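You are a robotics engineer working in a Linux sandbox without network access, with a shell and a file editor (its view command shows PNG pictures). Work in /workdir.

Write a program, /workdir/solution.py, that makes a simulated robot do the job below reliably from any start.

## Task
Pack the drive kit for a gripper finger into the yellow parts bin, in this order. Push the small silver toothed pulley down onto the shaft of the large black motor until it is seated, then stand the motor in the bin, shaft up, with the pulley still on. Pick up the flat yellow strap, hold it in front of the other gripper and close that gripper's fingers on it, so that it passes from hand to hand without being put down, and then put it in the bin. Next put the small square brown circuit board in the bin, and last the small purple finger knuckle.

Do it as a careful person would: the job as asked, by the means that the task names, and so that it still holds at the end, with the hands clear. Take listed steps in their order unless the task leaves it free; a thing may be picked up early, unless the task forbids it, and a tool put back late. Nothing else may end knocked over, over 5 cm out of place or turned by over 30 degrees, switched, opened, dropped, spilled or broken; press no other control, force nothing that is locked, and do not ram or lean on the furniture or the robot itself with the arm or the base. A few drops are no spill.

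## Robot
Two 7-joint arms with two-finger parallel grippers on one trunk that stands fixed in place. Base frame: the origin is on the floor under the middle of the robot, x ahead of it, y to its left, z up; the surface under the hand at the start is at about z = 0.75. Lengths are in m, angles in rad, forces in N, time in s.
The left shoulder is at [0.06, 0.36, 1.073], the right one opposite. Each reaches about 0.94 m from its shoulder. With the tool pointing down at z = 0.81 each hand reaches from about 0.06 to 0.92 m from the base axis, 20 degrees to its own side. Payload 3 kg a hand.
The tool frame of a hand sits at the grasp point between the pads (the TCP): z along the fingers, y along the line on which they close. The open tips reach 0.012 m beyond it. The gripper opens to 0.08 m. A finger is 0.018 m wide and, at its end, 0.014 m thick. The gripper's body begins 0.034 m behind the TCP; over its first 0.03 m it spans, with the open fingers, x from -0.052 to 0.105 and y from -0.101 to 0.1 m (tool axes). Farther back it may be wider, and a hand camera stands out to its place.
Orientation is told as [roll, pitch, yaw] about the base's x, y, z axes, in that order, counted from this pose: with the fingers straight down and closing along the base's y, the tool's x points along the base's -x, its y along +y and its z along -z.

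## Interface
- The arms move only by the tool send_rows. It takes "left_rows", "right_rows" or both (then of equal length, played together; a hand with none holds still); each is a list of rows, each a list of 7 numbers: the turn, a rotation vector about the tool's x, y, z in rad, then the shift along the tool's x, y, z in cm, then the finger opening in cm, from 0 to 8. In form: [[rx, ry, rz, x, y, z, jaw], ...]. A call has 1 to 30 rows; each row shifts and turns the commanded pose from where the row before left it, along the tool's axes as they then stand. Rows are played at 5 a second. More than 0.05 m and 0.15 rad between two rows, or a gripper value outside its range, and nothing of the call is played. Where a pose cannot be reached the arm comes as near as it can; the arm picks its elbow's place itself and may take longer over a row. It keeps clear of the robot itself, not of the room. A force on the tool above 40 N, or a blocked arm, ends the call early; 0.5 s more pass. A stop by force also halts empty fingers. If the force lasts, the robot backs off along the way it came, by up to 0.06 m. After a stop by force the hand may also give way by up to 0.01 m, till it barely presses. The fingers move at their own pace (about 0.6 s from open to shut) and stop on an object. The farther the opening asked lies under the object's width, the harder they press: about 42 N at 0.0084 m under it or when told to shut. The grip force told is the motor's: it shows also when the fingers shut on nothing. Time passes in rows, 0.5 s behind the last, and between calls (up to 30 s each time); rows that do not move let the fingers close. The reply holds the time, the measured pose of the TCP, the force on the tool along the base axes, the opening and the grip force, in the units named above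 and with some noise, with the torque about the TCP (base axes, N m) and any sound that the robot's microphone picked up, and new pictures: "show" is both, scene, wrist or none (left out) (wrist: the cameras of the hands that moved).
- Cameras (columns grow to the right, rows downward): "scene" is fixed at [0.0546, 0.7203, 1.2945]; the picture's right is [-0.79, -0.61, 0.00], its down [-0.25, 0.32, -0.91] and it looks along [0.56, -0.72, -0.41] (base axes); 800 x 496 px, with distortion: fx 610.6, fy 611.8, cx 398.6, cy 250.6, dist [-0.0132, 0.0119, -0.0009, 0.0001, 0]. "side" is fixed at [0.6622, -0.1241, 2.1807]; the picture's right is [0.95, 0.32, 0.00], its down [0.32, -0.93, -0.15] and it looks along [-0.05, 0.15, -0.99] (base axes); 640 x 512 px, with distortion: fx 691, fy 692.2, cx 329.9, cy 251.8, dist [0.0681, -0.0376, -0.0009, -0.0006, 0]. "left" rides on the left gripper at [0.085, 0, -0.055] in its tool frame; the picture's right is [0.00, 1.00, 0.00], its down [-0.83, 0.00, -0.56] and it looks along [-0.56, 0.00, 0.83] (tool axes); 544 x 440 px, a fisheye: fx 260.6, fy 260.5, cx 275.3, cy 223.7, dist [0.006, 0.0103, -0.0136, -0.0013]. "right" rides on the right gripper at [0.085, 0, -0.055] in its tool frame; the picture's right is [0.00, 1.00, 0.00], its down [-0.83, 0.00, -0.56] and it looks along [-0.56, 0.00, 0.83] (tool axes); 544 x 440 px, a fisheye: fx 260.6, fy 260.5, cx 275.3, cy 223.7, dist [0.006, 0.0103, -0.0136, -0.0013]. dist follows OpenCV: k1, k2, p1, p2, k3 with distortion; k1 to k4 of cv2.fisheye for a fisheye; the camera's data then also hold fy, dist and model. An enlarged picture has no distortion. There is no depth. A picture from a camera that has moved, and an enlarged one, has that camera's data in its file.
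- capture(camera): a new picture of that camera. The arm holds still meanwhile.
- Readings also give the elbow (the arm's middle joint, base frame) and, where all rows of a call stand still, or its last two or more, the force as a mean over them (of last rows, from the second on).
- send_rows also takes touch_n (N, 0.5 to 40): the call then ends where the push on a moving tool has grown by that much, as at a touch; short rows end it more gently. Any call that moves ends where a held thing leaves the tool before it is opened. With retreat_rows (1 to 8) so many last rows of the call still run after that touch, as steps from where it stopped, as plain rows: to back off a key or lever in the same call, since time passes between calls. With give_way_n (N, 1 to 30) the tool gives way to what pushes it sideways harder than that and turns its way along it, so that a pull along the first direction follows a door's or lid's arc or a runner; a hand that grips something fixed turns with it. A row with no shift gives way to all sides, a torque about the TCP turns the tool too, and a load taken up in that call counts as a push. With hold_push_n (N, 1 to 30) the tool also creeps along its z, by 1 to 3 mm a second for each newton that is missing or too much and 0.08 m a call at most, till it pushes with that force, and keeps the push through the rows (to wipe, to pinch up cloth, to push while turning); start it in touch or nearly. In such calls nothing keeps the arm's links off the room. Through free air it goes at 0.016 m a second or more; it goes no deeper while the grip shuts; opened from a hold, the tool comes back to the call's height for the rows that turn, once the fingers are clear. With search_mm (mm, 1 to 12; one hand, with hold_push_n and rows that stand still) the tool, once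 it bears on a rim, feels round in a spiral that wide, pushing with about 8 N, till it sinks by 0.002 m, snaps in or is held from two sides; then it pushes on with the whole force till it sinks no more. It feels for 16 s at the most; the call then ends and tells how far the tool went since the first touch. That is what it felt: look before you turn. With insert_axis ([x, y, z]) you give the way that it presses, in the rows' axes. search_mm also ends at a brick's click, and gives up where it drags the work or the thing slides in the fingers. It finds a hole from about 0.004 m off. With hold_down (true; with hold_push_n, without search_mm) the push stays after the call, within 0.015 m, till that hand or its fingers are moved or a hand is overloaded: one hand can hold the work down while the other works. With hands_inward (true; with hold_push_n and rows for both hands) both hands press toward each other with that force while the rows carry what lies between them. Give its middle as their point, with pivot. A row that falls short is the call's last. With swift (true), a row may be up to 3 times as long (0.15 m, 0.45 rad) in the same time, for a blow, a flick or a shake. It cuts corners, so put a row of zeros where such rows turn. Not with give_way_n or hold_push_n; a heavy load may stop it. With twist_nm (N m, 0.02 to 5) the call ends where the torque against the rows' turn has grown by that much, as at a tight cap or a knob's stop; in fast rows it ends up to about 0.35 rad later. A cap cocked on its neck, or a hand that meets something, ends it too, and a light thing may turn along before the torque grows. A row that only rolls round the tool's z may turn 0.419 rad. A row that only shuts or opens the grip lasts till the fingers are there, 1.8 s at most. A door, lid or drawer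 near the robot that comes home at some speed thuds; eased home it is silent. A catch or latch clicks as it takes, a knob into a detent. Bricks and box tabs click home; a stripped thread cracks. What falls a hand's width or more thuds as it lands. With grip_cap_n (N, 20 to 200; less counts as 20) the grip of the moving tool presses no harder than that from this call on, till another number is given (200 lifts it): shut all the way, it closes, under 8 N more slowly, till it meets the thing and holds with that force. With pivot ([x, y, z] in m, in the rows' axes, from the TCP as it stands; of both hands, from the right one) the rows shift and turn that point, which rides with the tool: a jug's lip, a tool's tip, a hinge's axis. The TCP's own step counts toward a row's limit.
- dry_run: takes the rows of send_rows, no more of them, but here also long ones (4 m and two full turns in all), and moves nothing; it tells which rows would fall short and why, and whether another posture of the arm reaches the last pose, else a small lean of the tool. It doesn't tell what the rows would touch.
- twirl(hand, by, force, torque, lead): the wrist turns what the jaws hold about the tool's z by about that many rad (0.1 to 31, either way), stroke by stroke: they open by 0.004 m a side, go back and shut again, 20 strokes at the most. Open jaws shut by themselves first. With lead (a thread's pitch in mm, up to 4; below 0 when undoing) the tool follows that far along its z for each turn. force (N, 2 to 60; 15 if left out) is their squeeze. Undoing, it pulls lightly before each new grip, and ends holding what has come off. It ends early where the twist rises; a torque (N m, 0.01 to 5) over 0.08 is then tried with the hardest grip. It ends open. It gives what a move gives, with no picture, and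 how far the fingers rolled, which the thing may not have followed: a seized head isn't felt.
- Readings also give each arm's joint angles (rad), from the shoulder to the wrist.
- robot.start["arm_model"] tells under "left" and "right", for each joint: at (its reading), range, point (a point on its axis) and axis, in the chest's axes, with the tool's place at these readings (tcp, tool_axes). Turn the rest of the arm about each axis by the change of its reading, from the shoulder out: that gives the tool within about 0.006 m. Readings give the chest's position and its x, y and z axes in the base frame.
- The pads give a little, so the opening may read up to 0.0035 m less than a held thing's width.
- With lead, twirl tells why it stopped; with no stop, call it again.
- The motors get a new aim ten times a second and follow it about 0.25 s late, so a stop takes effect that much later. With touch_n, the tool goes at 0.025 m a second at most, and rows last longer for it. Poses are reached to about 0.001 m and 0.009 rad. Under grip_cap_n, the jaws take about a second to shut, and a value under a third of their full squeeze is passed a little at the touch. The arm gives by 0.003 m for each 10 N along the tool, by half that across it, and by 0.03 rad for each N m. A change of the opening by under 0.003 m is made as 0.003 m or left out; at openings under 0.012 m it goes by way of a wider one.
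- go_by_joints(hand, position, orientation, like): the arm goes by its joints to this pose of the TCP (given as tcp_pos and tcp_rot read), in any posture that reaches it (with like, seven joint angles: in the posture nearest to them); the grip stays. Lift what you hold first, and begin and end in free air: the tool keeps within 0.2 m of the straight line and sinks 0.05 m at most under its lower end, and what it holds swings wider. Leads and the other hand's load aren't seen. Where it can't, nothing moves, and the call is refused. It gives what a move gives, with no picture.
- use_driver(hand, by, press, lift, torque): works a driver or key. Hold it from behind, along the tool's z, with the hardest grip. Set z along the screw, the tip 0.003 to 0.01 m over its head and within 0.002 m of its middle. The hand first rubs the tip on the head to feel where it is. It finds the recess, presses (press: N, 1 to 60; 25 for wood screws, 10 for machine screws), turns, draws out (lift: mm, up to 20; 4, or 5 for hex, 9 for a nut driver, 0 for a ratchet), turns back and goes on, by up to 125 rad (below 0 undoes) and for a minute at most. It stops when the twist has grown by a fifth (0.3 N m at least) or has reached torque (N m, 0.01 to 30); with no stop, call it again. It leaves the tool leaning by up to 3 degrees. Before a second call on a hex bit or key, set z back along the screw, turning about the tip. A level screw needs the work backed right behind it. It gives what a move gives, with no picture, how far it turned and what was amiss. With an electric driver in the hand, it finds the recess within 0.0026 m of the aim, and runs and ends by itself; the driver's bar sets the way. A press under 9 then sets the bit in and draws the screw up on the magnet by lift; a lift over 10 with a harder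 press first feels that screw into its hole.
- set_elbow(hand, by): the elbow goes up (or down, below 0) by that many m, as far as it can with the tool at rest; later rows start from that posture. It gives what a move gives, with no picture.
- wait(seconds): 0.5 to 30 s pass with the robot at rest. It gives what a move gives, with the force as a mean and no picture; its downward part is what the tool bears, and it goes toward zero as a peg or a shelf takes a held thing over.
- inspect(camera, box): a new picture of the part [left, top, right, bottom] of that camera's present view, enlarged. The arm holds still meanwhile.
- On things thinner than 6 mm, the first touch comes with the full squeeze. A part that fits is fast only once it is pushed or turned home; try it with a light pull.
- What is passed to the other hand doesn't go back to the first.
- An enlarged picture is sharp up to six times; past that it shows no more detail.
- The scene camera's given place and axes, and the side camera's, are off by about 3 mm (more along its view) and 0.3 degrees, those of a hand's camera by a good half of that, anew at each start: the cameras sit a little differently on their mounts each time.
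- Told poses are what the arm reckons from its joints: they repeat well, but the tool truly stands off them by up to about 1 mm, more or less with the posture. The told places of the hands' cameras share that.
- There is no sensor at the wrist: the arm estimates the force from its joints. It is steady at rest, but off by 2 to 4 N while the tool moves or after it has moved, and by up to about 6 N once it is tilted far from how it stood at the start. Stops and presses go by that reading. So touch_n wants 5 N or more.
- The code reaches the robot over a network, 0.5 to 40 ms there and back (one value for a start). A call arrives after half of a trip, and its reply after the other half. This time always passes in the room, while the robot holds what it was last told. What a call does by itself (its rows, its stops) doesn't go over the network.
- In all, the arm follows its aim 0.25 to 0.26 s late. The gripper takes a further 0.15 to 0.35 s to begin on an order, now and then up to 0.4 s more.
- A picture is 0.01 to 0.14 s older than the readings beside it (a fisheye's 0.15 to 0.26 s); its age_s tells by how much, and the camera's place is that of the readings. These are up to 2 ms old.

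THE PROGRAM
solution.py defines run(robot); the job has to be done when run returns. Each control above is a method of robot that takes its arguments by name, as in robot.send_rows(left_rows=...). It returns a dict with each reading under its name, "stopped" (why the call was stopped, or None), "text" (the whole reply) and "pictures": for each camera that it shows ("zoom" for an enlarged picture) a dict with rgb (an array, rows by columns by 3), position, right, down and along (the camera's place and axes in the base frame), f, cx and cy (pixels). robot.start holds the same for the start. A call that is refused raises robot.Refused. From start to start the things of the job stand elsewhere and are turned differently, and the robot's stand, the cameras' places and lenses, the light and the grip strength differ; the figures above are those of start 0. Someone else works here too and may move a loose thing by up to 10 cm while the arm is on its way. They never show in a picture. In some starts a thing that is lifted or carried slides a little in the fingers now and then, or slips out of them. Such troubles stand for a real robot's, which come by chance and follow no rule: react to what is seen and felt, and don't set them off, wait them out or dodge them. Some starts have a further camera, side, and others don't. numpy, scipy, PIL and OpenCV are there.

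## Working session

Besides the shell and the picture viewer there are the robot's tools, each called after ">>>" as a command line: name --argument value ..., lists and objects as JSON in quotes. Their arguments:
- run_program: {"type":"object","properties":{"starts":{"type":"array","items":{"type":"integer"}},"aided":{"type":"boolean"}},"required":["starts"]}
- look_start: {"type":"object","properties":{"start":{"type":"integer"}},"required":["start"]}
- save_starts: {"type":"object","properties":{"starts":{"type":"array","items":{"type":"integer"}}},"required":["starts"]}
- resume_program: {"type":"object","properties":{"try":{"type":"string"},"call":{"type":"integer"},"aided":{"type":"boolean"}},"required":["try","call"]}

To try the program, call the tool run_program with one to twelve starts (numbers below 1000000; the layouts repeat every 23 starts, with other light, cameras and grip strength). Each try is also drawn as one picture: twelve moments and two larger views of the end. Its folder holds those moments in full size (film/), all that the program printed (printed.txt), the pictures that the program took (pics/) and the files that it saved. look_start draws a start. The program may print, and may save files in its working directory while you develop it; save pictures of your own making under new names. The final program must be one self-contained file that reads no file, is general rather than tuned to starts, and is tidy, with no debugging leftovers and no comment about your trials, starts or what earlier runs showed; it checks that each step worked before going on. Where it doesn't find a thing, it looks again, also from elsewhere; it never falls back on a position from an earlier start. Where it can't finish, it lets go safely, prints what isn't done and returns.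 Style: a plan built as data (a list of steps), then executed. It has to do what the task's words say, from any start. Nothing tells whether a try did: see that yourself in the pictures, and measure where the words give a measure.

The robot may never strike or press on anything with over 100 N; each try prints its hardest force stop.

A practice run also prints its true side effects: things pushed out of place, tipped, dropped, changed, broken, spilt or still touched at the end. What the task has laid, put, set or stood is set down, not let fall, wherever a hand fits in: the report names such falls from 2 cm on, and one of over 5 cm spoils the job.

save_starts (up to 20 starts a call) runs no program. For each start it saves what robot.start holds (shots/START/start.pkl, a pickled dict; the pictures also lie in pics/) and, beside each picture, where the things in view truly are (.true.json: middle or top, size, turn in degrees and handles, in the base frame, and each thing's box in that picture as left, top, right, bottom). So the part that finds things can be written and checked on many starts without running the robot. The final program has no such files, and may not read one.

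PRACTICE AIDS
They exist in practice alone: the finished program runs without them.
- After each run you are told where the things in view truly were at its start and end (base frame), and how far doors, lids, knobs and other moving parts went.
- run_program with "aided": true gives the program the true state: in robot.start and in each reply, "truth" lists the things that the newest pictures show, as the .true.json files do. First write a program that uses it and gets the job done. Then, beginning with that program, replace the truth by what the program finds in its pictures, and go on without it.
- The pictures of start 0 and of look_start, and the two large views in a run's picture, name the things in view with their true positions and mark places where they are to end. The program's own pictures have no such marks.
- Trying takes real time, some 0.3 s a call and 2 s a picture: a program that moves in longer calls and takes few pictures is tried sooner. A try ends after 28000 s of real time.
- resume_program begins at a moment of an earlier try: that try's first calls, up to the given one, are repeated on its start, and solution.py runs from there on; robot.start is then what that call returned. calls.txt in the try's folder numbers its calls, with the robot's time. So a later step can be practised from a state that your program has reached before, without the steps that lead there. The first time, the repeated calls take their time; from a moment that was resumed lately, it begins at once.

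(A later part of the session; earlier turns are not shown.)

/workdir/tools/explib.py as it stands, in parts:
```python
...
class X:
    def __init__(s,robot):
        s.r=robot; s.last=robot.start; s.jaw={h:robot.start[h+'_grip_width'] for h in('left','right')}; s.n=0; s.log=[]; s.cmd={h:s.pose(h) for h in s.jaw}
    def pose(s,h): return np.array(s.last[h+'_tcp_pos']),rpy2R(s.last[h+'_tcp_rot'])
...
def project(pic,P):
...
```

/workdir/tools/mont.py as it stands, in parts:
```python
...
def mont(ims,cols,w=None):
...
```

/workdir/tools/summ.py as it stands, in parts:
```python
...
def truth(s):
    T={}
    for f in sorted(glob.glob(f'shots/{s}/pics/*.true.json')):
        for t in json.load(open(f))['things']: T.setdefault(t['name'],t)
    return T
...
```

>>> run_program --starts '[100,101,102,103,104,105]' --aided true

```text
start 100: the program crashed; ended at 0 s after 3 calls; force stops 0; side effects: none; picture: runs/008_start100/film.png
truly, at the start (base frame, m): large stepper motor shaft middle [0.696, -0.221, 0.809], turned to -0.0 degrees (shut 0.0, open 360.0); large stepper motor middle [0.692, -0.221, 0.775], turned 176.0 degrees; spares bin top [0.706, 0.153, 0.754], turned -14.0 degrees; yellow motor strap middle [0.644, -0.159, 0.752], turned 179.0 degrees; parts bin middle [0.706, 0.153, 0.812], turned -14.0 degrees; brown prototype board middle [0.571, -0.351, 0.752], turned 163.0 degrees; small purple finger knuckle middle [0.451, 0.24, 0.756], turned -29.0 degrees; boom forearm middle [0.717, -0.408, 1.056], turned to 0.0 degrees (shut 0.0, open 25.0); boom signal wire middle [0.735, -0.333, 0.98]; boom servo wire middle [0.747, -0.338, 0.966]; boom upper link middle [0.712, -0.439, 0.987], turned to -0.0 degrees (shut 0.0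, open 20.0); boom video cable middle [0.781, -0.344, 0.98]; camera head lead middle [0.826, -0.312, 1.01]; camera head middle [0.843, -0.264, 1.034], turned to 0.0 degrees (shut 0.0, open 40.0); boom turntable middle [0.757, -0.349, 0.852], turned to -0.0 degrees (shut 0.0, open 20.0); lens focus ring middle [0.872, -0.227, 1.041], turned to 0.0 degrees (shut 0.0, open 120.0)
truly, at the end (base frame, m): large stepper motor shaft middle [0.696, -0.221, 0.809], turned to -0.0 degrees (shut 0.0, open 360.0); large stepper motor middle [0.692, -0.221, 0.775], turned 176.0 degrees; spares bin top [0.706, 0.153, 0.754], turned -14.0 degrees; yellow motor strap middle [0.644, -0.159, 0.752], turned 179.0 degrees; parts bin middle [0.706, 0.153, 0.812], turned -14.0 degrees; brown prototype board middle [0.571, -0.351, 0.752], turned 163.0 degrees; small purple finger knuckle middle [0.451, 0.24, 0.756], turned -29.0 degrees; boom forearm middle [0.717, -0.408, 1.056], turned to 0.0 degrees (shut 0.0, open 25.0); boom signal wire middle [0.735, -0.333, 0.98]; boom servo wire middle [0.747, -0.338, 0.966]; boom upper link middle [0.712, -0.439, 0.987], turned to -0.0 degrees (shut 0.0, open 20.0); boom video cable middle [0.781, -0.344, 0.98]; camera head lead middle [0.826, -0.312, 1.01]; camera head middle [0.843, -0.264, 1.034], turned to 0.0 degrees (shut 0.0, open 40.0); boom turntable middle [0.757, -0.349, 0.852], turned to -0.0 degrees (shut 0.0, open 20.0); lens focus ring middle [0.872, -0.227, 1.041], turned to 0.0 degrees (shut 0.0, open 120.0)
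truly, parts that move: large stepper motor shaft turns from 0 (shut) to 360 (open) degrees: -0 at the start, -0 to -0 on the way, -0 at the end; boom forearm turns from 0 (shut) to 25 (open) degrees: 0 at the start, 0 to 0 on the way, 0 at the end; boom upper link turns from 0 (shut) to 20 (open) degrees: -0 at the start, -0 to -0 on the way, -0 at the end; camera head turns from 0 (shut) to 40 (open) degrees: 0 at the start, 0 to 0 on the way, 0 at the end; boom turntable turns from 0 (shut) to 20 (open) degrees: -0 at the start, -0 to -0 on the way, -0 at the end; lens focus ring turns from 0 (shut) to 120 (open) degrees: 0 at the start, 0 to 0 on the way, 0 at the end
Traceback (most recent call last):
  File "solution.py", line 12, in run
    both({h:([*x.pose(h)[0][:2],1.26],down(0)) for h in('left','right')})
    ~~~~^^^^^^^^^^^^^^^^^^^^^^^^^^^^^^^^^^^^^^^^^^^^^^^^^^^^^^^^^^^^^^^^^
  File "solution.py", line 9, in both
    x.last=robot.send_rows(**{h+'_rows':rr[h] for h in rr})
           ~~~~~~~~~~~~~~~^^^^^^^^^^^^^^^^^^^^^^^^^^^^^^^^^
Refused: 8.01 is not a number from 0 to 8

start 101: the program ran to its end; ended at 22 s after 25 calls; force stops 0; side effects: none; picture: runs/008_start101/film.png
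truly, at the start (base frame, m): large stepper motor shaft middle [0.526, -0.172, 0.809], turned to 0.0 degrees (shut 0.0, open 360.0); large stepper motor middle [0.53, -0.171, 0.775], turned 9.0 degrees; spares bin top [0.772, 0.112, 0.754], turned -99.0 degrees; yellow motor strap middle [0.673, -0.245, 0.752], turned -3.0 degrees; parts bin middle [0.772, 0.112, 0.812], turned -99.0 degrees; brown prototype board middle [0.807, -0.097, 0.752], turned -116.0 degrees; small purple finger knuckle middle [0.457, 0.126, 0.756], turned 100.0 degrees; boom forearm middle [0.717, -0.458, 1.056], turned to 0.0 degrees (shut 0.0, open 25.0); boom signal wire middle [0.735, -0.383, 0.98]; boom servo wire middle [0.747, -0.388, 0.966]; boom upper link middle [0.712, -0.489, 0.987], turned to -0.0 degrees (shut 0.0, open 20.0); boom video cable middle [0.781, -0.394, 0.98]; camera head lead middle [0.826, -0.362, 1.01]; camera head middle [0.843, -0.314, 1.034], turned to 0.0 degrees (shut 0.0, open 40.0); lens focus ring middle [0.872, -0.277, 1.041], turned to 0.0 degrees (shut 0.0, open 120.0); boom turntable middle [0.757, -0.399, 0.852], turned to -0.0 degrees (shut 0.0, open 20.0)
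truly, at the end (base frame, m): large stepper motor shaft middle [0.526, -0.172, 0.809], turned to 0.0 degrees (shut 0.0, open 360.0); large stepper motor middle [0.53, -0.171, 0.775], turned 9.0 degrees; spares bin top [0.772, 0.112, 0.754], turned -99.0 degrees; yellow motor strap middle [0.673, -0.245, 0.752], turned -3.0 degrees; parts bin middle [0.772, 0.112, 0.812], turned -99.0 degrees; brown prototype board middle [0.807, -0.097, 0.752], turned -116.0 degrees; small purple finger knuckle middle [0.457, 0.126, 0.756], turned 100.0 degrees; boom signal wire middle [0.735, -0.383, 0.98]; boom forearm middle [0.717, -0.458, 1.056], turned to 0.0 degrees (shut 0.0, open 25.0); camera head middle [0.843, -0.314, 1.034], turned to 0.0 degrees (shut 0.0, open 40.0); lens focus ring middle [0.872, -0.277, 1.041], turned to 0.0 degrees (shut 0.0, open 120.0); boom servo wire middle [0.747, -0.388, 0.966]; camera head lead middle [0.826, -0.362, 1.01]; boom video cable middle [0.781, -0.394, 0.98]; boom upper link middle [0.712, -0.489, 0.987], turned to -0.0 degrees (shut 0.0, open 20.0); press lever middle [0.816, 0.48, 1.031], turned to -0.0 degrees (shut 0.0, open 125.0)
truly, parts that move: large stepper motor shaft turns from 0 (shut) to 360 (open) degrees: 0 at the start, 0 to 0 on the way, 0 at the end; boom forearm turns from 0 (shut) to 25 (open) degrees: 0 at the start, 0 to 0 on the way, 0 at the end; boom upper link turns from 0 (shut) to 20 (open) degrees: -0 at the start, -0 to -0 on the way, -0 at the end; camera head turns from 0 (shut) to 40 (open) degrees: 0 at the start, 0 to 0 on the way, 0 at the end; lens focus ring turns from 0 (shut) to 120 (open) degrees: 0 at the start, 0 to 0 on the way, 0 at the end; boom turntable turns from 0 (shut) to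 20 (open) degrees: -0 at the start, -0 to -0 on the way, -0 at the end; press lever turns from 0 (shut) to 125 (open) degrees: -0 at the start, -0 to -0 on the way, -0 at the end
None [np.float64(0.0), np.float64(0.0)] [0.047, -0.22, -0.007, 1.829, -0.002, 1.534, 0.04]
None [np.float64(0.0), np.float64(1.0)] [0.169, -0.668, 0.206, 2.138, 0.127, 1.66, 0.344]
None [np.float64(0.0), np.float64(0.0)] [-0.016, -0.332, -0.431, 1.848, -0.136, 1.595, -0.429]
None [np.float64(0.0), np.float64(0.0)] [0.173, 0.119, -0.302, 1.386, 0.035, 1.642, -0.908]
None [np.float64(1.0), np.float64(0.0)] [0.342, 0.26, -0.063, 1.241, 0.016, 1.641, -1.463]
None [np.float64(0.0), np.float64(1.0)] [0.241, 0.276, 0.082, 1.218, -0.021, 1.648, -2.824]
None [np.float64(1.0), np.float64(1.0)] [0.311, -0.248, 0.031, 1.752, 0.009, 1.635, -1.227]
None [np.float64(1.0), np.float64(1.0)] [0.206, -0.084, 0.147, 1.784, 0.014, 1.44, 0.351]

start 102: the program crashed; ended at 0 s after 3 calls; force stops 0; side effects: none; picture: runs/008_start102/film.png
truly, at the start (base frame, m): large stepper motor shaft middle [0.686, -0.244, 0.809], turned to 0.0 degrees (shut 0.0, open 360.0); large stepper motor middle [0.682, -0.243, 0.775], turned 166.0 degrees; spares bin top [0.717, 0.092, 0.754], turned 69.0 degrees; yellow motor strap middle [0.685, -0.096, 0.752], turned 93.0 degrees; parts bin middle [0.717, 0.092, 0.812], turned 69.0 degrees; brown prototype board middle [0.529, -0.145, 0.752], turned -163.0 degrees; small purple finger knuckle middle [0.52, 0.072, 0.756], turned 139.0 degrees; boom forearm middle [0.667, -0.458, 1.056], turned to 0.0 degrees (shut 0.0, open 25.0); boom signal wire middle [0.685, -0.383, 0.98]; boom upper link middle [0.662, -0.489, 0.987], turned to -0.0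 degrees (shut 0.0, open 20.0); boom servo wire middle [0.697, -0.388, 0.966]; boom video cable middle [0.731, -0.394, 0.98]; camera head lead middle [0.776, -0.362, 1.01]; camera head middle [0.793, -0.313, 1.034], turned to 0.0 degrees (shut 0.0, open 40.0); lens focus ring middle [0.822, -0.277, 1.041], turned to 0.0 degrees (shut 0.0, open 120.0); boom turntable middle [0.707, -0.399, 0.852], turned to -0.0 degrees (shut 0.0, open 20.0)
truly, at the end (base frame, m): large stepper motor shaft middle [0.686, -0.244, 0.809], turned to 0.0 degrees (shut 0.0, open 360.0); large stepper motor middle [0.682, -0.243, 0.775], turned 166.0 degrees; spares bin top [0.717, 0.092, 0.754], turned 69.0 degrees; yellow motor strap middle [0.685, -0.096, 0.752], turned 93.0 degrees; parts bin middle [0.717, 0.092, 0.812], turned 69.0 degrees; brown prototype board middle [0.529, -0.145, 0.752], turned -163.0 degrees; small purple finger knuckle middle [0.52, 0.072, 0.756], turned 139.0 degrees; boom forearm middle [0.667, -0.458, 1.056], turned to 0.0 degrees (shut 0.0, open 25.0); boom signal wire middle [0.685, -0.383, 0.98]; boom upper link middle [0.662, -0.489, 0.987], turned to -0.0 degrees (shut 0.0, open 20.0); boom servo wire middle [0.697, -0.388, 0.966]; boom video cable middle [0.731, -0.394, 0.98]; camera head lead middle [0.776, -0.362, 1.01]; camera head middle [0.793, -0.313, 1.034], turned to 0.0 degrees (shut 0.0, open 40.0); lens focus ring middle [0.822, -0.277, 1.041], turned to 0.0 degrees (shut 0.0, open 120.0); boom turntable middle [0.707, -0.399, 0.852], turned to -0.0 degrees (shut 0.0, open 20.0)
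truly, parts that move: large stepper motor shaft turns from 0 (shut) to 360 (open) degrees: 0 at the start, 0 to 0 on the way, 0 at the end; boom forearm turns from 0 (shut) to 25 (open) degrees: 0 at the start, 0 to 0 on the way, 0 at the end; boom upper link turns from 0 (shut) to 20 (open) degrees: -0 at the start, -0 to -0 on the way, -0 at the end; camera head turns from 0 (shut) to 40 (open) degrees: 0 at the start, 0 to 0 on the way, 0 at the end; lens focus ring turns from 0 (shut) to 120 (open) degrees: 0 at the start, 0 to 0 on the way, 0 at the end; boom turntable turns from 0 (shut) to 20 (open) degrees: -0 at the start, -0 to -0 on the way, -0 at the end
Traceback (most recent call last):
  File "solution.py", line 12, in run
    both({h:([*x.pose(h)[0][:2],1.26],down(0)) for h in('left','right')})
    ~~~~^^^^^^^^^^^^^^^^^^^^^^^^^^^^^^^^^^^^^^^^^^^^^^^^^^^^^^^^^^^^^^^^^
  File "solution.py", line 9, in both
    x.last=robot.send_rows(**{h+'_rows':rr[h] for h in rr})
           ~~~~~~~~~~~~~~~^^^^^^^^^^^^^^^^^^^^^^^^^^^^^^^^^
Refused: 8.02 is not a number from 0 to 8

start 103: the program ran to its end; ended at 23 s after 25 calls; force stops 0; side effects: none; picture: runs/008_start103/film.png
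truly, at the start (base frame, m): large stepper motor shaft middle [0.596, -0.206, 0.809], turned to -0.0 degrees (shut 0.0, open 360.0); large stepper motor middle [0.6, -0.206, 0.775], turned 3.0 degrees; spares bin top [0.676, 0.311, 0.754], turned 100.0 degrees; yellow motor strap middle [0.652, 0.113, 0.752], turned 106.0 degrees; parts bin middle [0.676, 0.311, 0.812], turned 100.0 degrees; brown prototype board middle [0.401, 0.117, 0.752], turned -132.0 degrees; small purple finger knuckle middle [0.594, 0.111, 0.756], turned -143.0 degrees; boom forearm middle [0.667, -0.358, 1.056], turned to 0.0 degrees (shut 0.0, open 25.0); boom signal wire middle [0.685, -0.283, 0.98]; boom servo wire middle [0.697, -0.288, 0.966]; camera head middle [0.793, -0.214, 1.034], turned to 0.0 degrees (shut 0.0, open 40.0); boom video cable middle [0.731, -0.294, 0.98]; camera head lead middle [0.776, -0.262, 1.01]; boom upper link middle [0.662, -0.389, 0.987], turned to -0.0 degrees (shut 0.0, open 20.0); lens focus ring middle [0.822, -0.177, 1.041], turned to 0.0 degrees (shut 0.0, open 120.0); boom turntable middle [0.707, -0.299, 0.852], turned to -0.0 degrees (shut 0.0, open 20.0)
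truly, at the end (base frame, m): large stepper motor shaft middle [0.596, -0.206, 0.809], turned to -0.0 degrees (shut 0.0, open 360.0); large stepper motor middle [0.6, -0.206, 0.775], turned 3.0 degrees; spares bin top [0.676, 0.311, 0.754], turned 100.0 degrees; yellow motor strap middle [0.652, 0.113, 0.752], turned 106.0 degrees; parts bin middle [0.676, 0.311, 0.812], turned 100.0 degrees; brown prototype board middle [0.401, 0.117, 0.752], turned -132.0 degrees; small purple finger knuckle middle [0.594, 0.111, 0.756], turned -143.0 degrees; boom forearm middle [0.667, -0.358, 1.056], turned to 0.0 degrees (shut 0.0, open 25.0); boom signal wire middle [0.685, -0.283, 0.98]; camera head middle [0.793, -0.214, 1.034], turned to 0.0 degrees (shut 0.0, open 40.0); boom servo wire middle [0.697, -0.288, 0.966]; camera head lead middle [0.776, -0.262, 1.01]; lens focus ring middle [0.822, -0.177, 1.041], turned to 0.0 degrees (shut 0.0, open 120.0); boom video cable middle [0.731, -0.294, 0.98]; boom upper link middle [0.662, -0.389, 0.987], turned to -0.0 degrees (shut 0.0, open 20.0); boom turntable middle [0.707, -0.299, 0.852], turned to -0.0 degrees (shut 0.0, open 20.0)
truly, parts that move: large stepper motor shaft turns from 0 (shut) to 360 (open) degrees: -0 at the start, -0 to -0 on the way, -0 at the end; boom forearm turns from 0 (shut) to 25 (open) degrees: 0 at the start, 0 to 0 on the way, 0 at the end; camera head turns from 0 (shut) to 40 (open) degrees: 0 at the start, 0 to 0 on the way, 0 at the end; boom upper link turns from 0 (shut) to 20 (open) degrees: -0 at the start, -0 to -0 on the way, -0 at the end; lens focus ring turns from 0 (shut) to 120 (open) degrees: 0 at the start, 0 to 0 on the way, 0 at the end; boom turntable turns from 0 (shut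) to 20 (open) degrees: -0 at the start, -0 to -0 on the way, -0 at the end; press lever turns from 0 (shut) to 125 (open) degrees: -0 at the start, -0 to -0 on the way, -0 at the end
None [np.float64(1.0), np.float64(0.0)] [0.093, 0.047, 0.093, 1.524, -0.005, 1.571, 0.185]
None [np.float64(1.0), np.float64(0.0)] [0.192, -0.663, 0.19, 2.138, 0.117, 1.658, 0.353]
None [np.float64(1.0), np.float64(1.0)] [0.005, -0.333, -0.45, 1.848, -0.143, 1.595, -0.426]
None [np.float64(1.0), np.float64(1.0)] [0.19, 0.122, -0.325, 1.381, 0.037, 1.646, -0.915]
None [np.float64(1.0), np.float64(1.0)] [0.358, 0.257, -0.082, 1.244, 0.019, 1.637, -1.463]
None [np.float64(1.0), np.float64(1.0)] [0.255, 0.272, 0.065, 1.22, -0.021, 1.648, -2.822]
None [np.float64(1.0), np.float64(1.0)] [0.325, -0.25, 0.017, 1.752, 0.005, 1.635, -1.229]
None [np.float64(2.0), np.float64(1.0)] [0.222, -0.086, 0.134, 1.784, 0.01, 1.442, 0.353]

start 104: the program crashed; ended at 0 s after 3 calls; force stops 0; side effects: none; picture: runs/008_start104/film.png
truly, at the start (base frame, m): large stepper motor shaft middle [0.51, -0.255, 0.809], turned to -0.0 degrees (shut 0.0, open 360.0); large stepper motor middle [0.511, -0.259, 0.775], turned -76.0 degrees; spares bin top [0.691, 0.19, 0.754], turned -150.0 degrees; yellow motor strap middle [0.578, -0.162, 0.752], turned 83.0 degrees; parts bin middle [0.691, 0.19, 0.812], turned -150.0 degrees; brown prototype board middle [0.449, 0.15, 0.752], turned 86.0 degrees; small purple finger knuckle middle [0.522, 0.291, 0.756], turned 154.0 degrees; boom forearm middle [0.717, -0.408, 1.056], turned to 0.0 degrees (shut 0.0, open 25.0); boom signal wire middle [0.735, -0.333, 0.98]; boom servo wire middle [0.747, -0.338, 0.966]; boom upper link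 middle [0.712, -0.439, 0.987], turned to -0.0 degrees (shut 0.0, open 20.0); boom video cable middle [0.781, -0.344, 0.98]; camera head middle [0.843, -0.264, 1.034], turned to 0.0 degrees (shut 0.0, open 40.0); camera head lead middle [0.826, -0.312, 1.01]; press lever middle [0.816, 0.53, 1.031], turned to -0.0 degrees (shut 0.0, open 125.0); lens focus ring middle [0.872, -0.227, 1.041], turned to 0.0 degrees (shut 0.0, open 120.0)
truly, at the end (base frame, m): large stepper motor shaft middle [0.51, -0.255, 0.809], turned to -0.0 degrees (shut 0.0, open 360.0); large stepper motor middle [0.511, -0.259, 0.775], turned -76.0 degrees; spares bin top [0.691, 0.19, 0.754], turned -150.0 degrees; yellow motor strap middle [0.578, -0.162, 0.752], turned 83.0 degrees; parts bin middle [0.691, 0.19, 0.812], turned -150.0 degrees; brown prototype board middle [0.449, 0.15, 0.752], turned 86.0 degrees; small purple finger knuckle middle [0.522, 0.291, 0.756], turned 154.0 degrees; boom forearm middle [0.717, -0.408, 1.056], turned to 0.0 degrees (shut 0.0, open 25.0); boom signal wire middle [0.735, -0.333, 0.98]; boom servo wire middle [0.747, -0.338, 0.966]; boom upper link middle [0.712, -0.439, 0.987], turned to -0.0 degrees (shut 0.0, open 20.0); boom video cable middle [0.781, -0.344, 0.98]; camera head middle [0.843, -0.264, 1.034], turned to 0.0 degrees (shut 0.0, open 40.0); camera head lead middle [0.826, -0.312, 1.01]; press lever middle [0.816, 0.53, 1.031], turned to -0.0 degrees (shut 0.0, open 125.0); lens focus ring middle [0.872, -0.227, 1.041], turned to 0.0 degrees (shut 0.0, open 120.0)
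truly, parts that move: large stepper motor shaft turns from 0 (shut) to 360 (open) degrees: -0 at the start, -0 to -0 on the way, -0 at the end; boom forearm turns from 0 (shut) to 25 (open) degrees: 0 at the start, 0 to 0 on the way, 0 at the end; boom upper link turns from 0 (shut) to 20 (open) degrees: -0 at the start, -0 to -0 on the way, -0 at the end; camera head turns from 0 (shut) to 40 (open) degrees: 0 at the start, 0 to 0 on the way, 0 at the end; press lever turns from 0 (shut) to 125 (open) degrees: -0 at the start, -0 to -0 on the way, -0 at the end; lens focus ring turns from 0 (shut) to 120 (open) degrees: 0 at the start, 0 to 0 on the way, 0 at the end
Traceback (most recent call last):
  File "solution.py", line 12, in run
    both({h:([*x.pose(h)[0][:2],1.26],down(0)) for h in('left','right')})
    ~~~~^^^^^^^^^^^^^^^^^^^^^^^^^^^^^^^^^^^^^^^^^^^^^^^^^^^^^^^^^^^^^^^^^
  File "solution.py", line 9, in both
    x.last=robot.send_rows(**{h+'_rows':rr[h] for h in rr})
           ~~~~~~~~~~~~~~~^^^^^^^^^^^^^^^^^^^^^^^^^^^^^^^^^
Refused: 8.01 is not a number from 0 to 8

start 105: the program ran to its end; ended at 22 s after 25 calls; force stops 0; side effects: none; picture: runs/008_start105/film.png
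truly, at the start (base frame, m): large stepper motor shaft middle [0.583, -0.01, 0.809], turned to -0.0 degrees (shut 0.0, open 360.0); large stepper motor middle [0.58, -0.007, 0.775], turned 140.0 degrees; spares bin top [0.649, 0.207, 0.754], turned 163.0 degrees; yellow motor strap middle [0.517, -0.212, 0.752], turned -26.0 degrees; parts bin middle [0.649, 0.207, 0.812], turned 163.0 degrees; brown prototype board middle [0.661, -0.169, 0.752], turned -25.0 degrees; small purple finger knuckle middle [0.409, 0.401, 0.756], turned -62.0 degrees; camera head middle [0.793, -0.263, 1.034], turned to 0.0 degrees (shut 0.0, open 40.0); lens focus ring middle [0.822, -0.227, 1.041], turned to 0.0 degrees (shut 0.0, open 120.0); boom signal wire middle [0.685, -0.333, 0.98]; boom forearm middle [0.667, -0.408, 1.056], turned to 0.0 degrees (shut 0.0, open 25.0); camera head lead middle [0.776, -0.312, 1.01]; boom servo wire middle [0.697, -0.338, 0.966]; boom video cable middle [0.731, -0.344, 0.98]; press lever middle [0.766, 0.53, 1.031], turned to -0.0 degrees (shut 0.0, open 125.0); boom upper link middle [0.662, -0.439, 0.987], turned to -0.0 degrees (shut 0.0, open 20.0)
truly, at the end (base frame, m): large stepper motor shaft middle [0.583, -0.01, 0.809], turned to -0.0 degrees (shut 0.0, open 360.0); large stepper motor middle [0.58, -0.007, 0.775], turned 140.0 degrees; spares bin top [0.649, 0.207, 0.754], turned 163.0 degrees; yellow motor strap middle [0.517, -0.212, 0.752], turned -26.0 degrees; parts bin middle [0.649, 0.207, 0.812], turned 163.0 degrees; brown prototype board middle [0.661, -0.169, 0.752], turned -25.0 degrees; small purple finger knuckle middle [0.409, 0.401, 0.756], turned -62.0 degrees; boom forearm middle [0.667, -0.408, 1.056],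 turned to 0.0 degrees (shut 0.0, open 25.0); camera head middle [0.793, -0.263, 1.034], turned to 0.0 degrees (shut 0.0, open 40.0); boom signal wire middle [0.685, -0.333, 0.98]; lens focus ring middle [0.822, -0.227, 1.041], turned to 0.0 degrees (shut 0.0, open 120.0); boom servo wire middle [0.697, -0.338, 0.966]; boom video cable middle [0.731, -0.344, 0.98]; boom upper link middle [0.662, -0.439, 0.987], turned to -0.0 degrees (shut 0.0, open 20.0); boom turntable middle [0.707, -0.349, 0.852], turned to -0.0 degrees (shut 0.0, open 20.0)
truly, parts that move: large stepper motor shaft turns from 0 (shut) to 360 (open) degrees: -0 at the start, -0 to -0 on the way, -0 at the end; camera head turns from 0 (shut) to 40 (open) degrees: 0 at the start, 0 to 0 on the way, 0 at the end; lens focus ring turns from 0 (shut) to 120 (open) degrees: 0 at the start, 0 to 0 on the way, 0 at the end; boom forearm turns from 0 (shut) to 25 (open) degrees: 0 at the start, 0 to 0 on the way, 0 at the end; press lever turns from 0 (shut) to 125 (open) degrees: -0 at the start, -0 to -0 on the way, -0 at the end; boom upper link turns from 0 (shut) to 20 (open) degrees: -0 at the start, -0 to -0 on the way, -0 at the end; press ram slides from 0 (shut) to 34 (open) mm: 0 at the start, 0 to 0 on the way, 0 at the end; boom turntable turns from 0 (shut) to 20 (open) degrees: -0 at the start, -0 to -0 on the way, -0 at the end
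None [np.float64(1.0), np.float64(0.0)] [0.307, 0.014, 0.086, 1.567, -0.002, 1.562, 0.391]
None [np.float64(1.0), np.float64(1.0)] [0.33, -0.651, 0.103, 2.14, 0.063, 1.649, 0.417]
None [np.float64(1.0), np.float64(1.0)] [0.168, -0.365, -0.571, 1.848, -0.194, 1.604, -0.38]
None [np.float64(1.0), np.float64(1.0)] [0.339, 0.129, -0.489, 1.384, 0.061, 1.642, -0.927]
None [np.float64(0.0), np.float64(1.0)] [0.541, 0.278, -0.316, 1.229, 0.084, 1.651, -1.501]
None [np.float64(1.0), np.float64(2.0)] [0.421, 0.279, -0.148, 1.216, 0.042, 1.649, -2.857]
None [np.float64(1.0), np.float64(1.0)] [0.522, -0.253, -0.143, 1.759, -0.04, 1.63, -1.192]
None [np.float64(0.0), np.float64(1.0)] [0.398, -0.082, -0.035, 1.784, -0.005, 1.443, 0.367]
```

```bash
cd /workdir; sed -i "s/s.jaw={h:robot.start\[h+'_grip_width'\] for h in('left','right')}/s.jaw={h:min(0.08,robot.start[h+'_grip_width']) for h in('left','right')}/" tools/explib.py; python3 - <<'E'
import sys; sys.path.insert(0,'/workdir/tools')
from explib import *; from mont import mont
ims=[]
for s in range(24):
    st=pickle.load(open(f'shots/{s+10}/start.pkl','rb')); p=st['pictures']['right' if s%2 else 'left']['rgb']
    ims.append(p[::2,::2,::-1].copy())
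cv2.imwrite('v/a.png',mont(ims,6))
E
```

```text
(no output)
```

View /workdir/v/a.png

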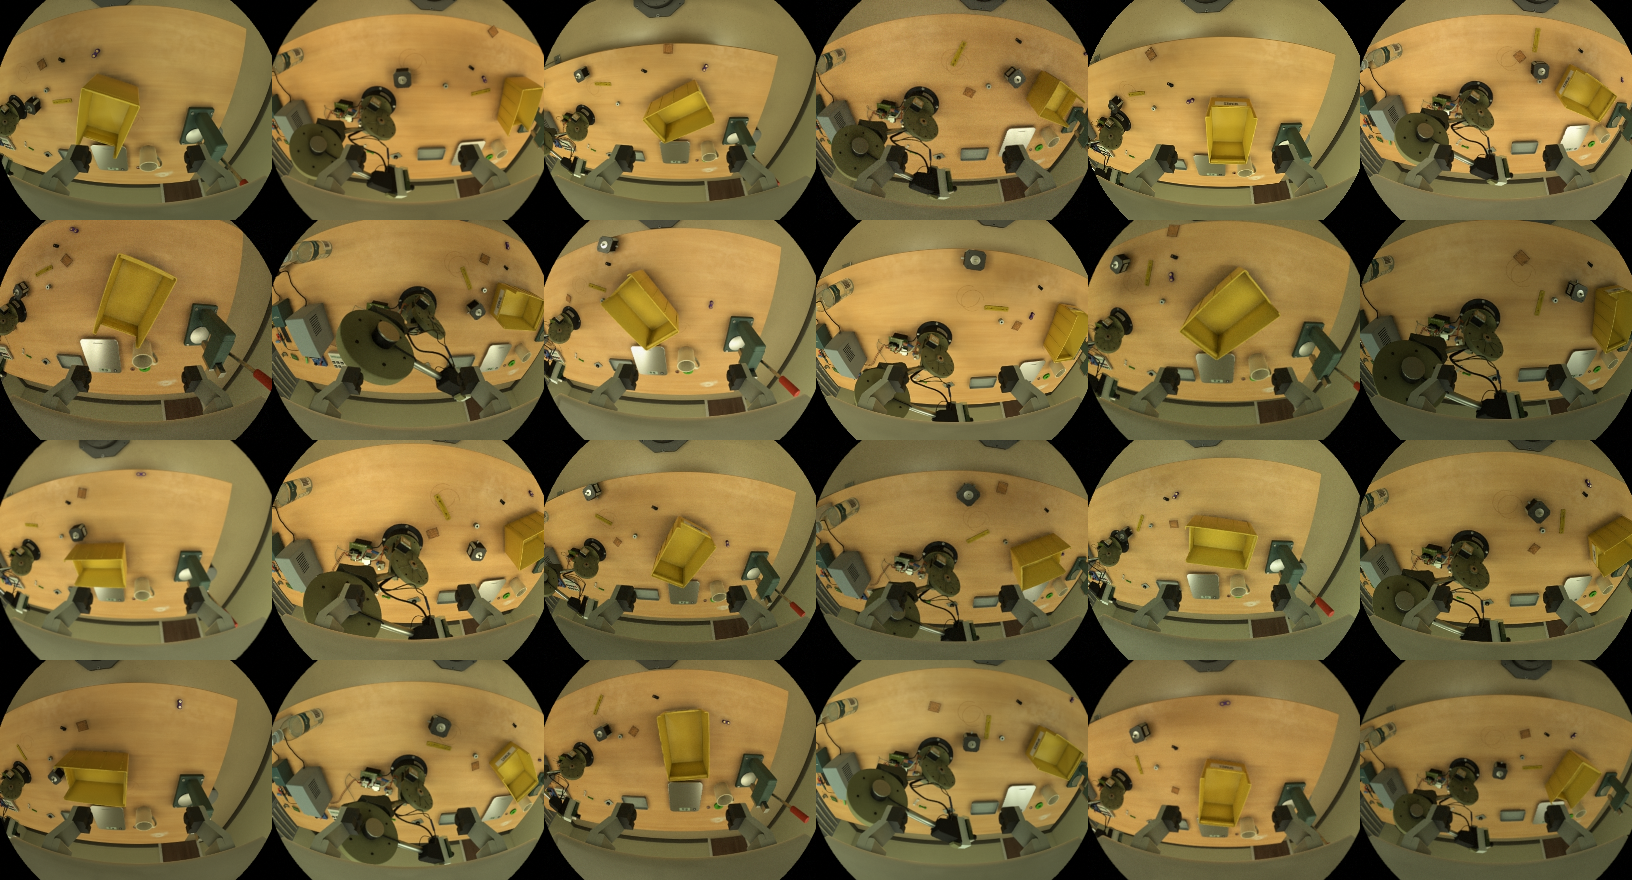

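```bash
cd /workdir; cat > tools/c1.py <<'E'
import sys; sys.path.insert(0,'/workdir/tools')
from explib import *; from mont import mont; from summ import truth
def chroma(rgb):
    l=np.log(cv2.GaussianBlur(rgb.astype(np.float32),(0,0),0.7)+4); return np.stack([l[...,0]-l[...,1],l[...,2]-l[...,1],l[...,1]],-1)
S={}
for s in range(40):
    st=pickle.load(open(f'shots/{s}/start.pkl','rb')); T=truth(s)
    for h in('left','right'):
        p=st['pictures'][h]; F=chroma(p['rgb'])
        g=np.stack(np.meshgrid(np.arange(.45,.8,.01),np.arange(-.15,.15,.01)+p['position'][1]*.6,[.75]),-1).reshape(-1,3)
        uv=project(p,g).round().astype(int); v=F[uv[:,1].clip(0,439),uv[:,0].clip(0,543)]; v=v[(v[:,0]>.18)]
        ref=np.median(v,0); S.setdefault('ref',[]).append(ref); S.setdefault('tab',[]).extend(v[::10]-ref)
        def add(n,P):
            if np.linalg.norm((P-p['position'])[:2]-[.1,0])>.22: return
            u=project(p,P).round().astype(int)
            if u[1]<285: S.setdefault(n,[]).append(F[u[1],u[0]]-ref)
        for n,k,dz in(('yellow motor strap','strap',.002),('brown prototype board','board',.002),('small purple finger knuckle','kn',.006),('parts bin','bin',0)):
            if n in T: add(k,np.array(T[n]['centre'])+[0,0,dz])
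        add('motor',np.array(T['large stepper motor shaft']['pivot'])+[-.02,0,0])
        S.setdefault('floor',[]).append(F[8,200]-ref)
np.set_printoptions(precision=2,suppress=True)
for k,v in S.items():
    v=np.array(v); print(k,len(v),*[np.percentile(v[:,i],[2,10,50,90,98]) for i in range(3)])
L=pickle.load(open('runs/008_start103/log.pkl','rb'))
ims=[]
for i in (3,8,11):
    p=list(L[i][1]['pictures'].values())[0]; F=chroma(p['rgb']); m=F[...,0]>.18; F=F-np.median(F[m],0)
    ims+=[p['rgb'][...,::-1].copy(),np.clip(128+F[...,0]*400,0,255).astype(np.uint8),np.clip(128+F[...,1]*200,0,255).astype(np.uint8)]
cv2.imwrite('v/a.png',mont(ims,3))
E
python3 tools/c1.py
```

```text
ref 80 [0.19 0.21 0.24 0.28 0.31] [-1.   -0.68 -0.65 -0.62 -0.59] [4.64 4.73 4.89 5.04 5.1 ]
tab 7552 [-0.06 -0.02  0.    0.03  0.08] [-0.95 -0.52 -0.    0.04  0.17] [-0.47 -0.24 -0.    0.11  0.17]
kn 31 [-0.04  0.02  0.09  0.14  0.16] [0.46 0.55 0.89 1.05 1.31] [-1.07 -1.02 -0.78 -0.28 -0.26]
bin 32 [-0.09 -0.08 -0.06 -0.04 -0.04] [-0.76 -0.7  -0.6  -0.43 -0.11] [-0.01  0.02  0.12  0.23  0.28]
floor 80 [-0.25 -0.23 -0.14 -0.01  0.01] [-0.02  0.01  0.18  0.39  0.67] [-0.8  -0.62 -0.11  0.11  0.22]
strap 34 [-0.08 -0.07 -0.06 -0.05 -0.05] [-1.06 -1.02 -0.92 -0.78 -0.67] [-0.25 -0.23 -0.14 -0.07 -0.03]
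board 26 [0.09 0.1  0.11 0.13 0.15] [-0.23 -0.2  -0.15 -0.09 -0.06] [-0.51 -0.49 -0.32 -0.25 -0.2 ]
motor 35 [-0.26 -0.26 -0.25 -0.23 -0.21] [0.27 0.29 0.32 0.35 0.37] [-1.08 -1.03 -0.84 -0.54 -0.26]
```

View /workdir/v/a.png

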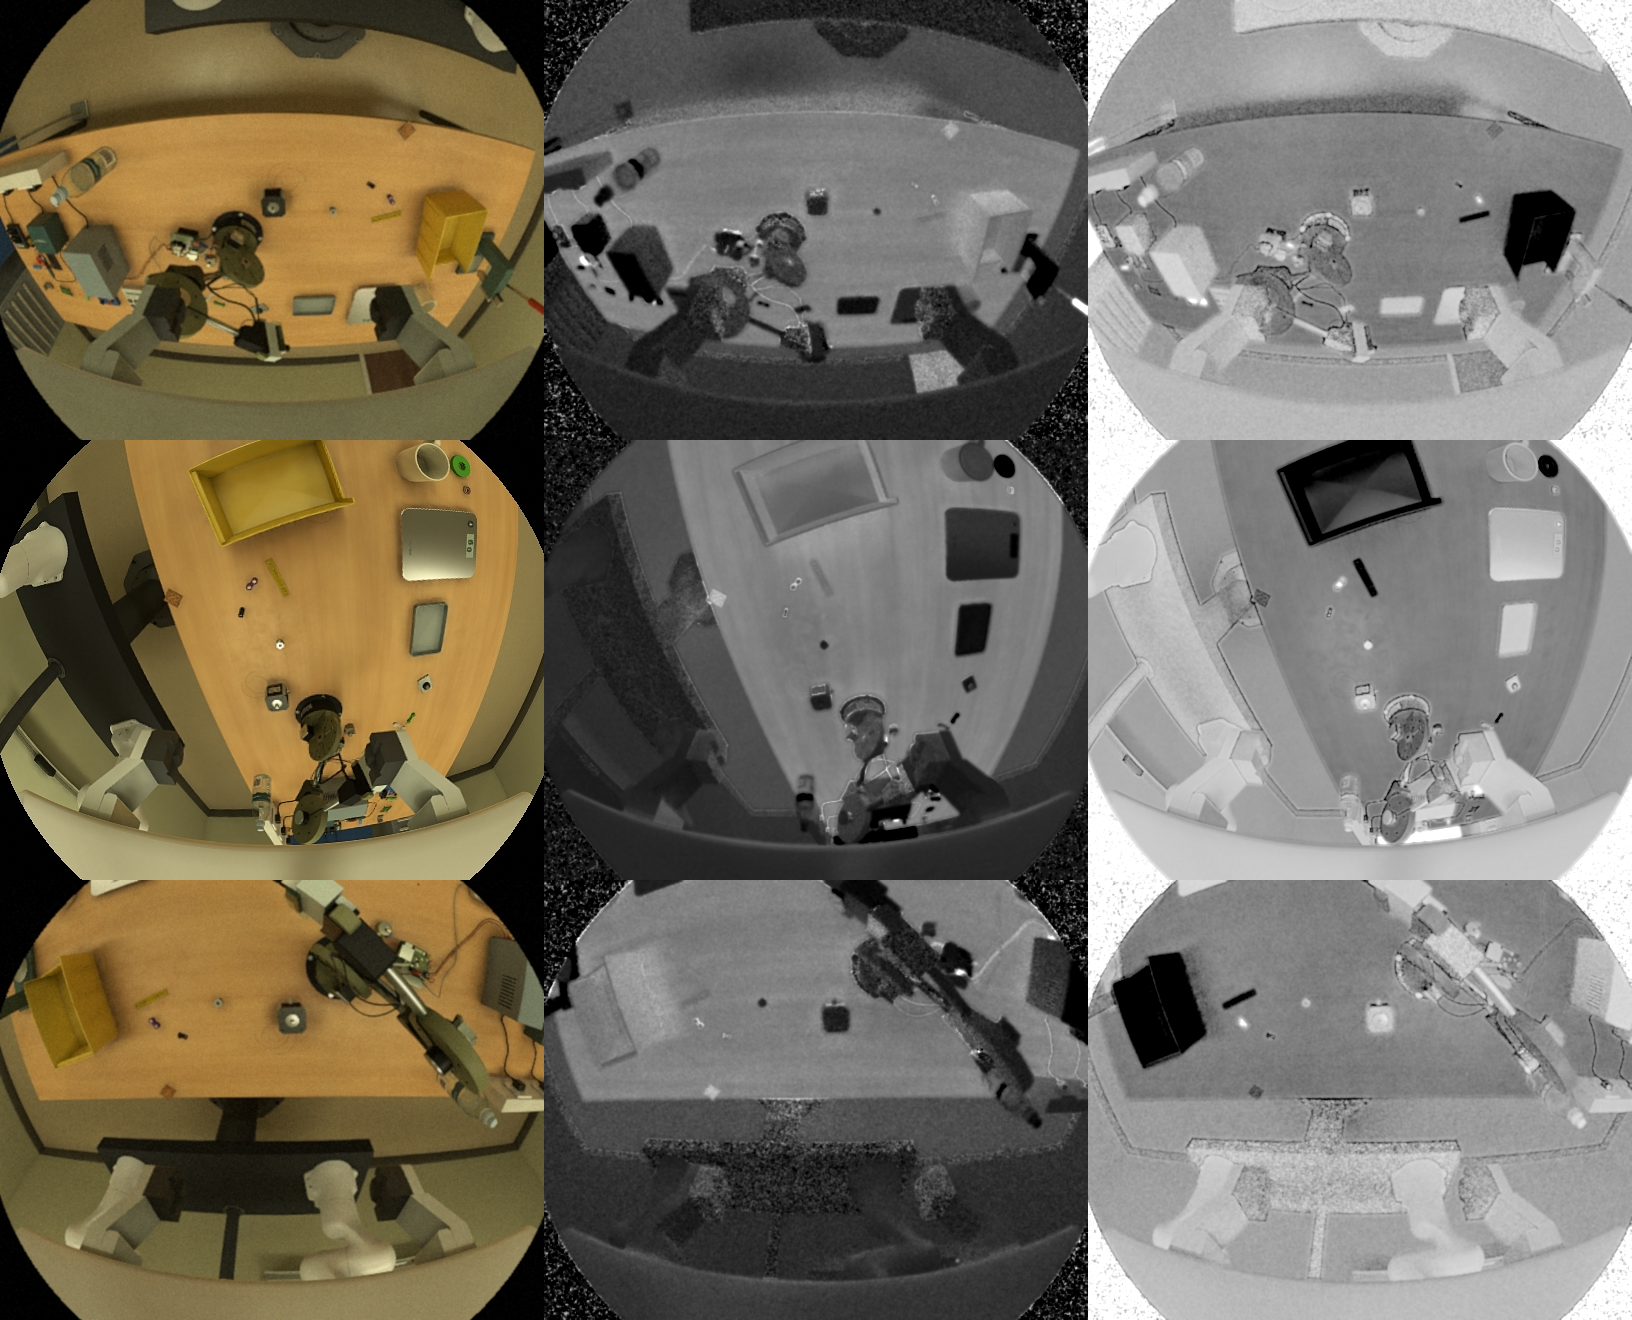

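```bash
cd /workdir; cat > tools/c2.py <<'E'
import sys; sys.path.insert(0,'/workdir/tools')
from explib import *; from mont import mont; from summ import truth
from scipy import ndimage as ndi
def chroma(rgb):
    l=np.log(cv2.GaussianBlur(rgb.astype(np.float32),(0,0),0.7)+4); return np.stack([l[...,0]-l[...,1],l[...,2]-l[...,1],l[...,1]],-1)
def rel(p):
    F=chroma(p['rgb']); m=(F[...,0]>.17)&(F[...,2]>4.2)&(F[...,1]>-.85)&(F[...,1]<-.45); return F-np.median(F[m],0)
run=sys.argv[1]
L=[list(r['pictures'].values())[0] for t,r in pickle.load(open(f'runs/{run}/log.pkl','rb')) if t!='pulley']
C=0.008; lo=np.array([.25,-.8,.754]); shape=(100,200,58)
G=(np.indices(shape).reshape(3,-1).T*C+lo).astype(np.float32)
free=np.zeros(len(G),bool); seen=np.zeros(len(G),int)
t0=time.time()
W=[]
bench=np.zeros((260,440),int)
B=np.stack(np.meshgrid(np.arange(260)*.005+.1,np.arange(440)*.005-1.2,[.75],indexing='ij'),-1)[:,:,0]
for p in L:
    F=rel(p); wood=(abs(F[...,0])<.085)&(abs(F[...,1])<.25)&(F[...,2]>-.9); yellow=(F[...,1]<-.3)&(abs(F[...,0])<.2)&(F[...,2]>-1)
    W.append((wood,yellow)); uv=project(p,B).astype(np.float32); bench+=cv2.remap((wood).astype(np.uint8),uv[...,0],uv[...,1],cv2.INTER_NEAREST)
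for p,(wood,yellow) in zip(L,W):
    idx=np.nonzero(~free)[0]; P=G[idx]; uv=project(p,P); d=np.linalg.norm(P-p['position'],axis=1)
    ok=(uv[:,0]>=0)&(uv[:,0]<543)&(uv[:,1]>=0)&(uv[:,1]<439)&(P[:,2]<p['position'][2]-.03)
    idx,P,uv,d=idx[ok],P[ok],uv[ok].round().astype(int),d[ok]
    D1=cv2.distanceTransform(wood.astype(np.uint8),cv2.DIST_L2,3); D2=cv2.distanceTransform((wood|yellow).astype(np.uint8),cv2.DIST_L2,3)
    r=np.maximum(0.5*C*p['f']/d,1.5)
    free[idx]|=np.where(P[:,2]>.885,D2[uv[:,1],uv[:,0]],D1[uv[:,1],uv[:,0]])>r
    g=p['position']+(P-p['position'])*((.75-p['position'][2])/(P[:,2]-p['position'][2]))[:,None]
    seen[idx]+=(g[:,0]>float(sys.argv[2]))&(g[:,0]<1.1)&(g[:,1]<.55)&(g[:,1]>-.9)&(uv[:,1]<288)
print(time.time()-t0)
occ=(~free).reshape(shape); seen=seen.reshape(shape)
ims=[]
for o in (occ,occ&(seen>=1),occ&(seen>=3)):
    h=np.where(o.any(2),shape[2]-np.argmax(o[:,:,::-1],2),0)
    ims.append(cv2.resize(cv2.applyColorMap((h*4.3).astype(np.uint8),cv2.COLORMAP_TURBO),None,fx=3,fy=3,interpolation=0))
o=occ&(seen>=1)
for k in (1,6,13,20,30,38):
    im=cv2.resize((o[:,:,k]*255).astype(np.uint8),None,fx=3,fy=3,interpolation=0); im=cv2.cvtColor(im,8); cv2.putText(im,f'z {lo[2]+k*C:.3f}',(3,14),0,.5,(0,0,255)); ims.append(im)
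cv2.imwrite('v/a.png',mont(ims,3))
E
python3 tools/c2.py 008_start103 0.40
```

```text
1.2391636371612549
```

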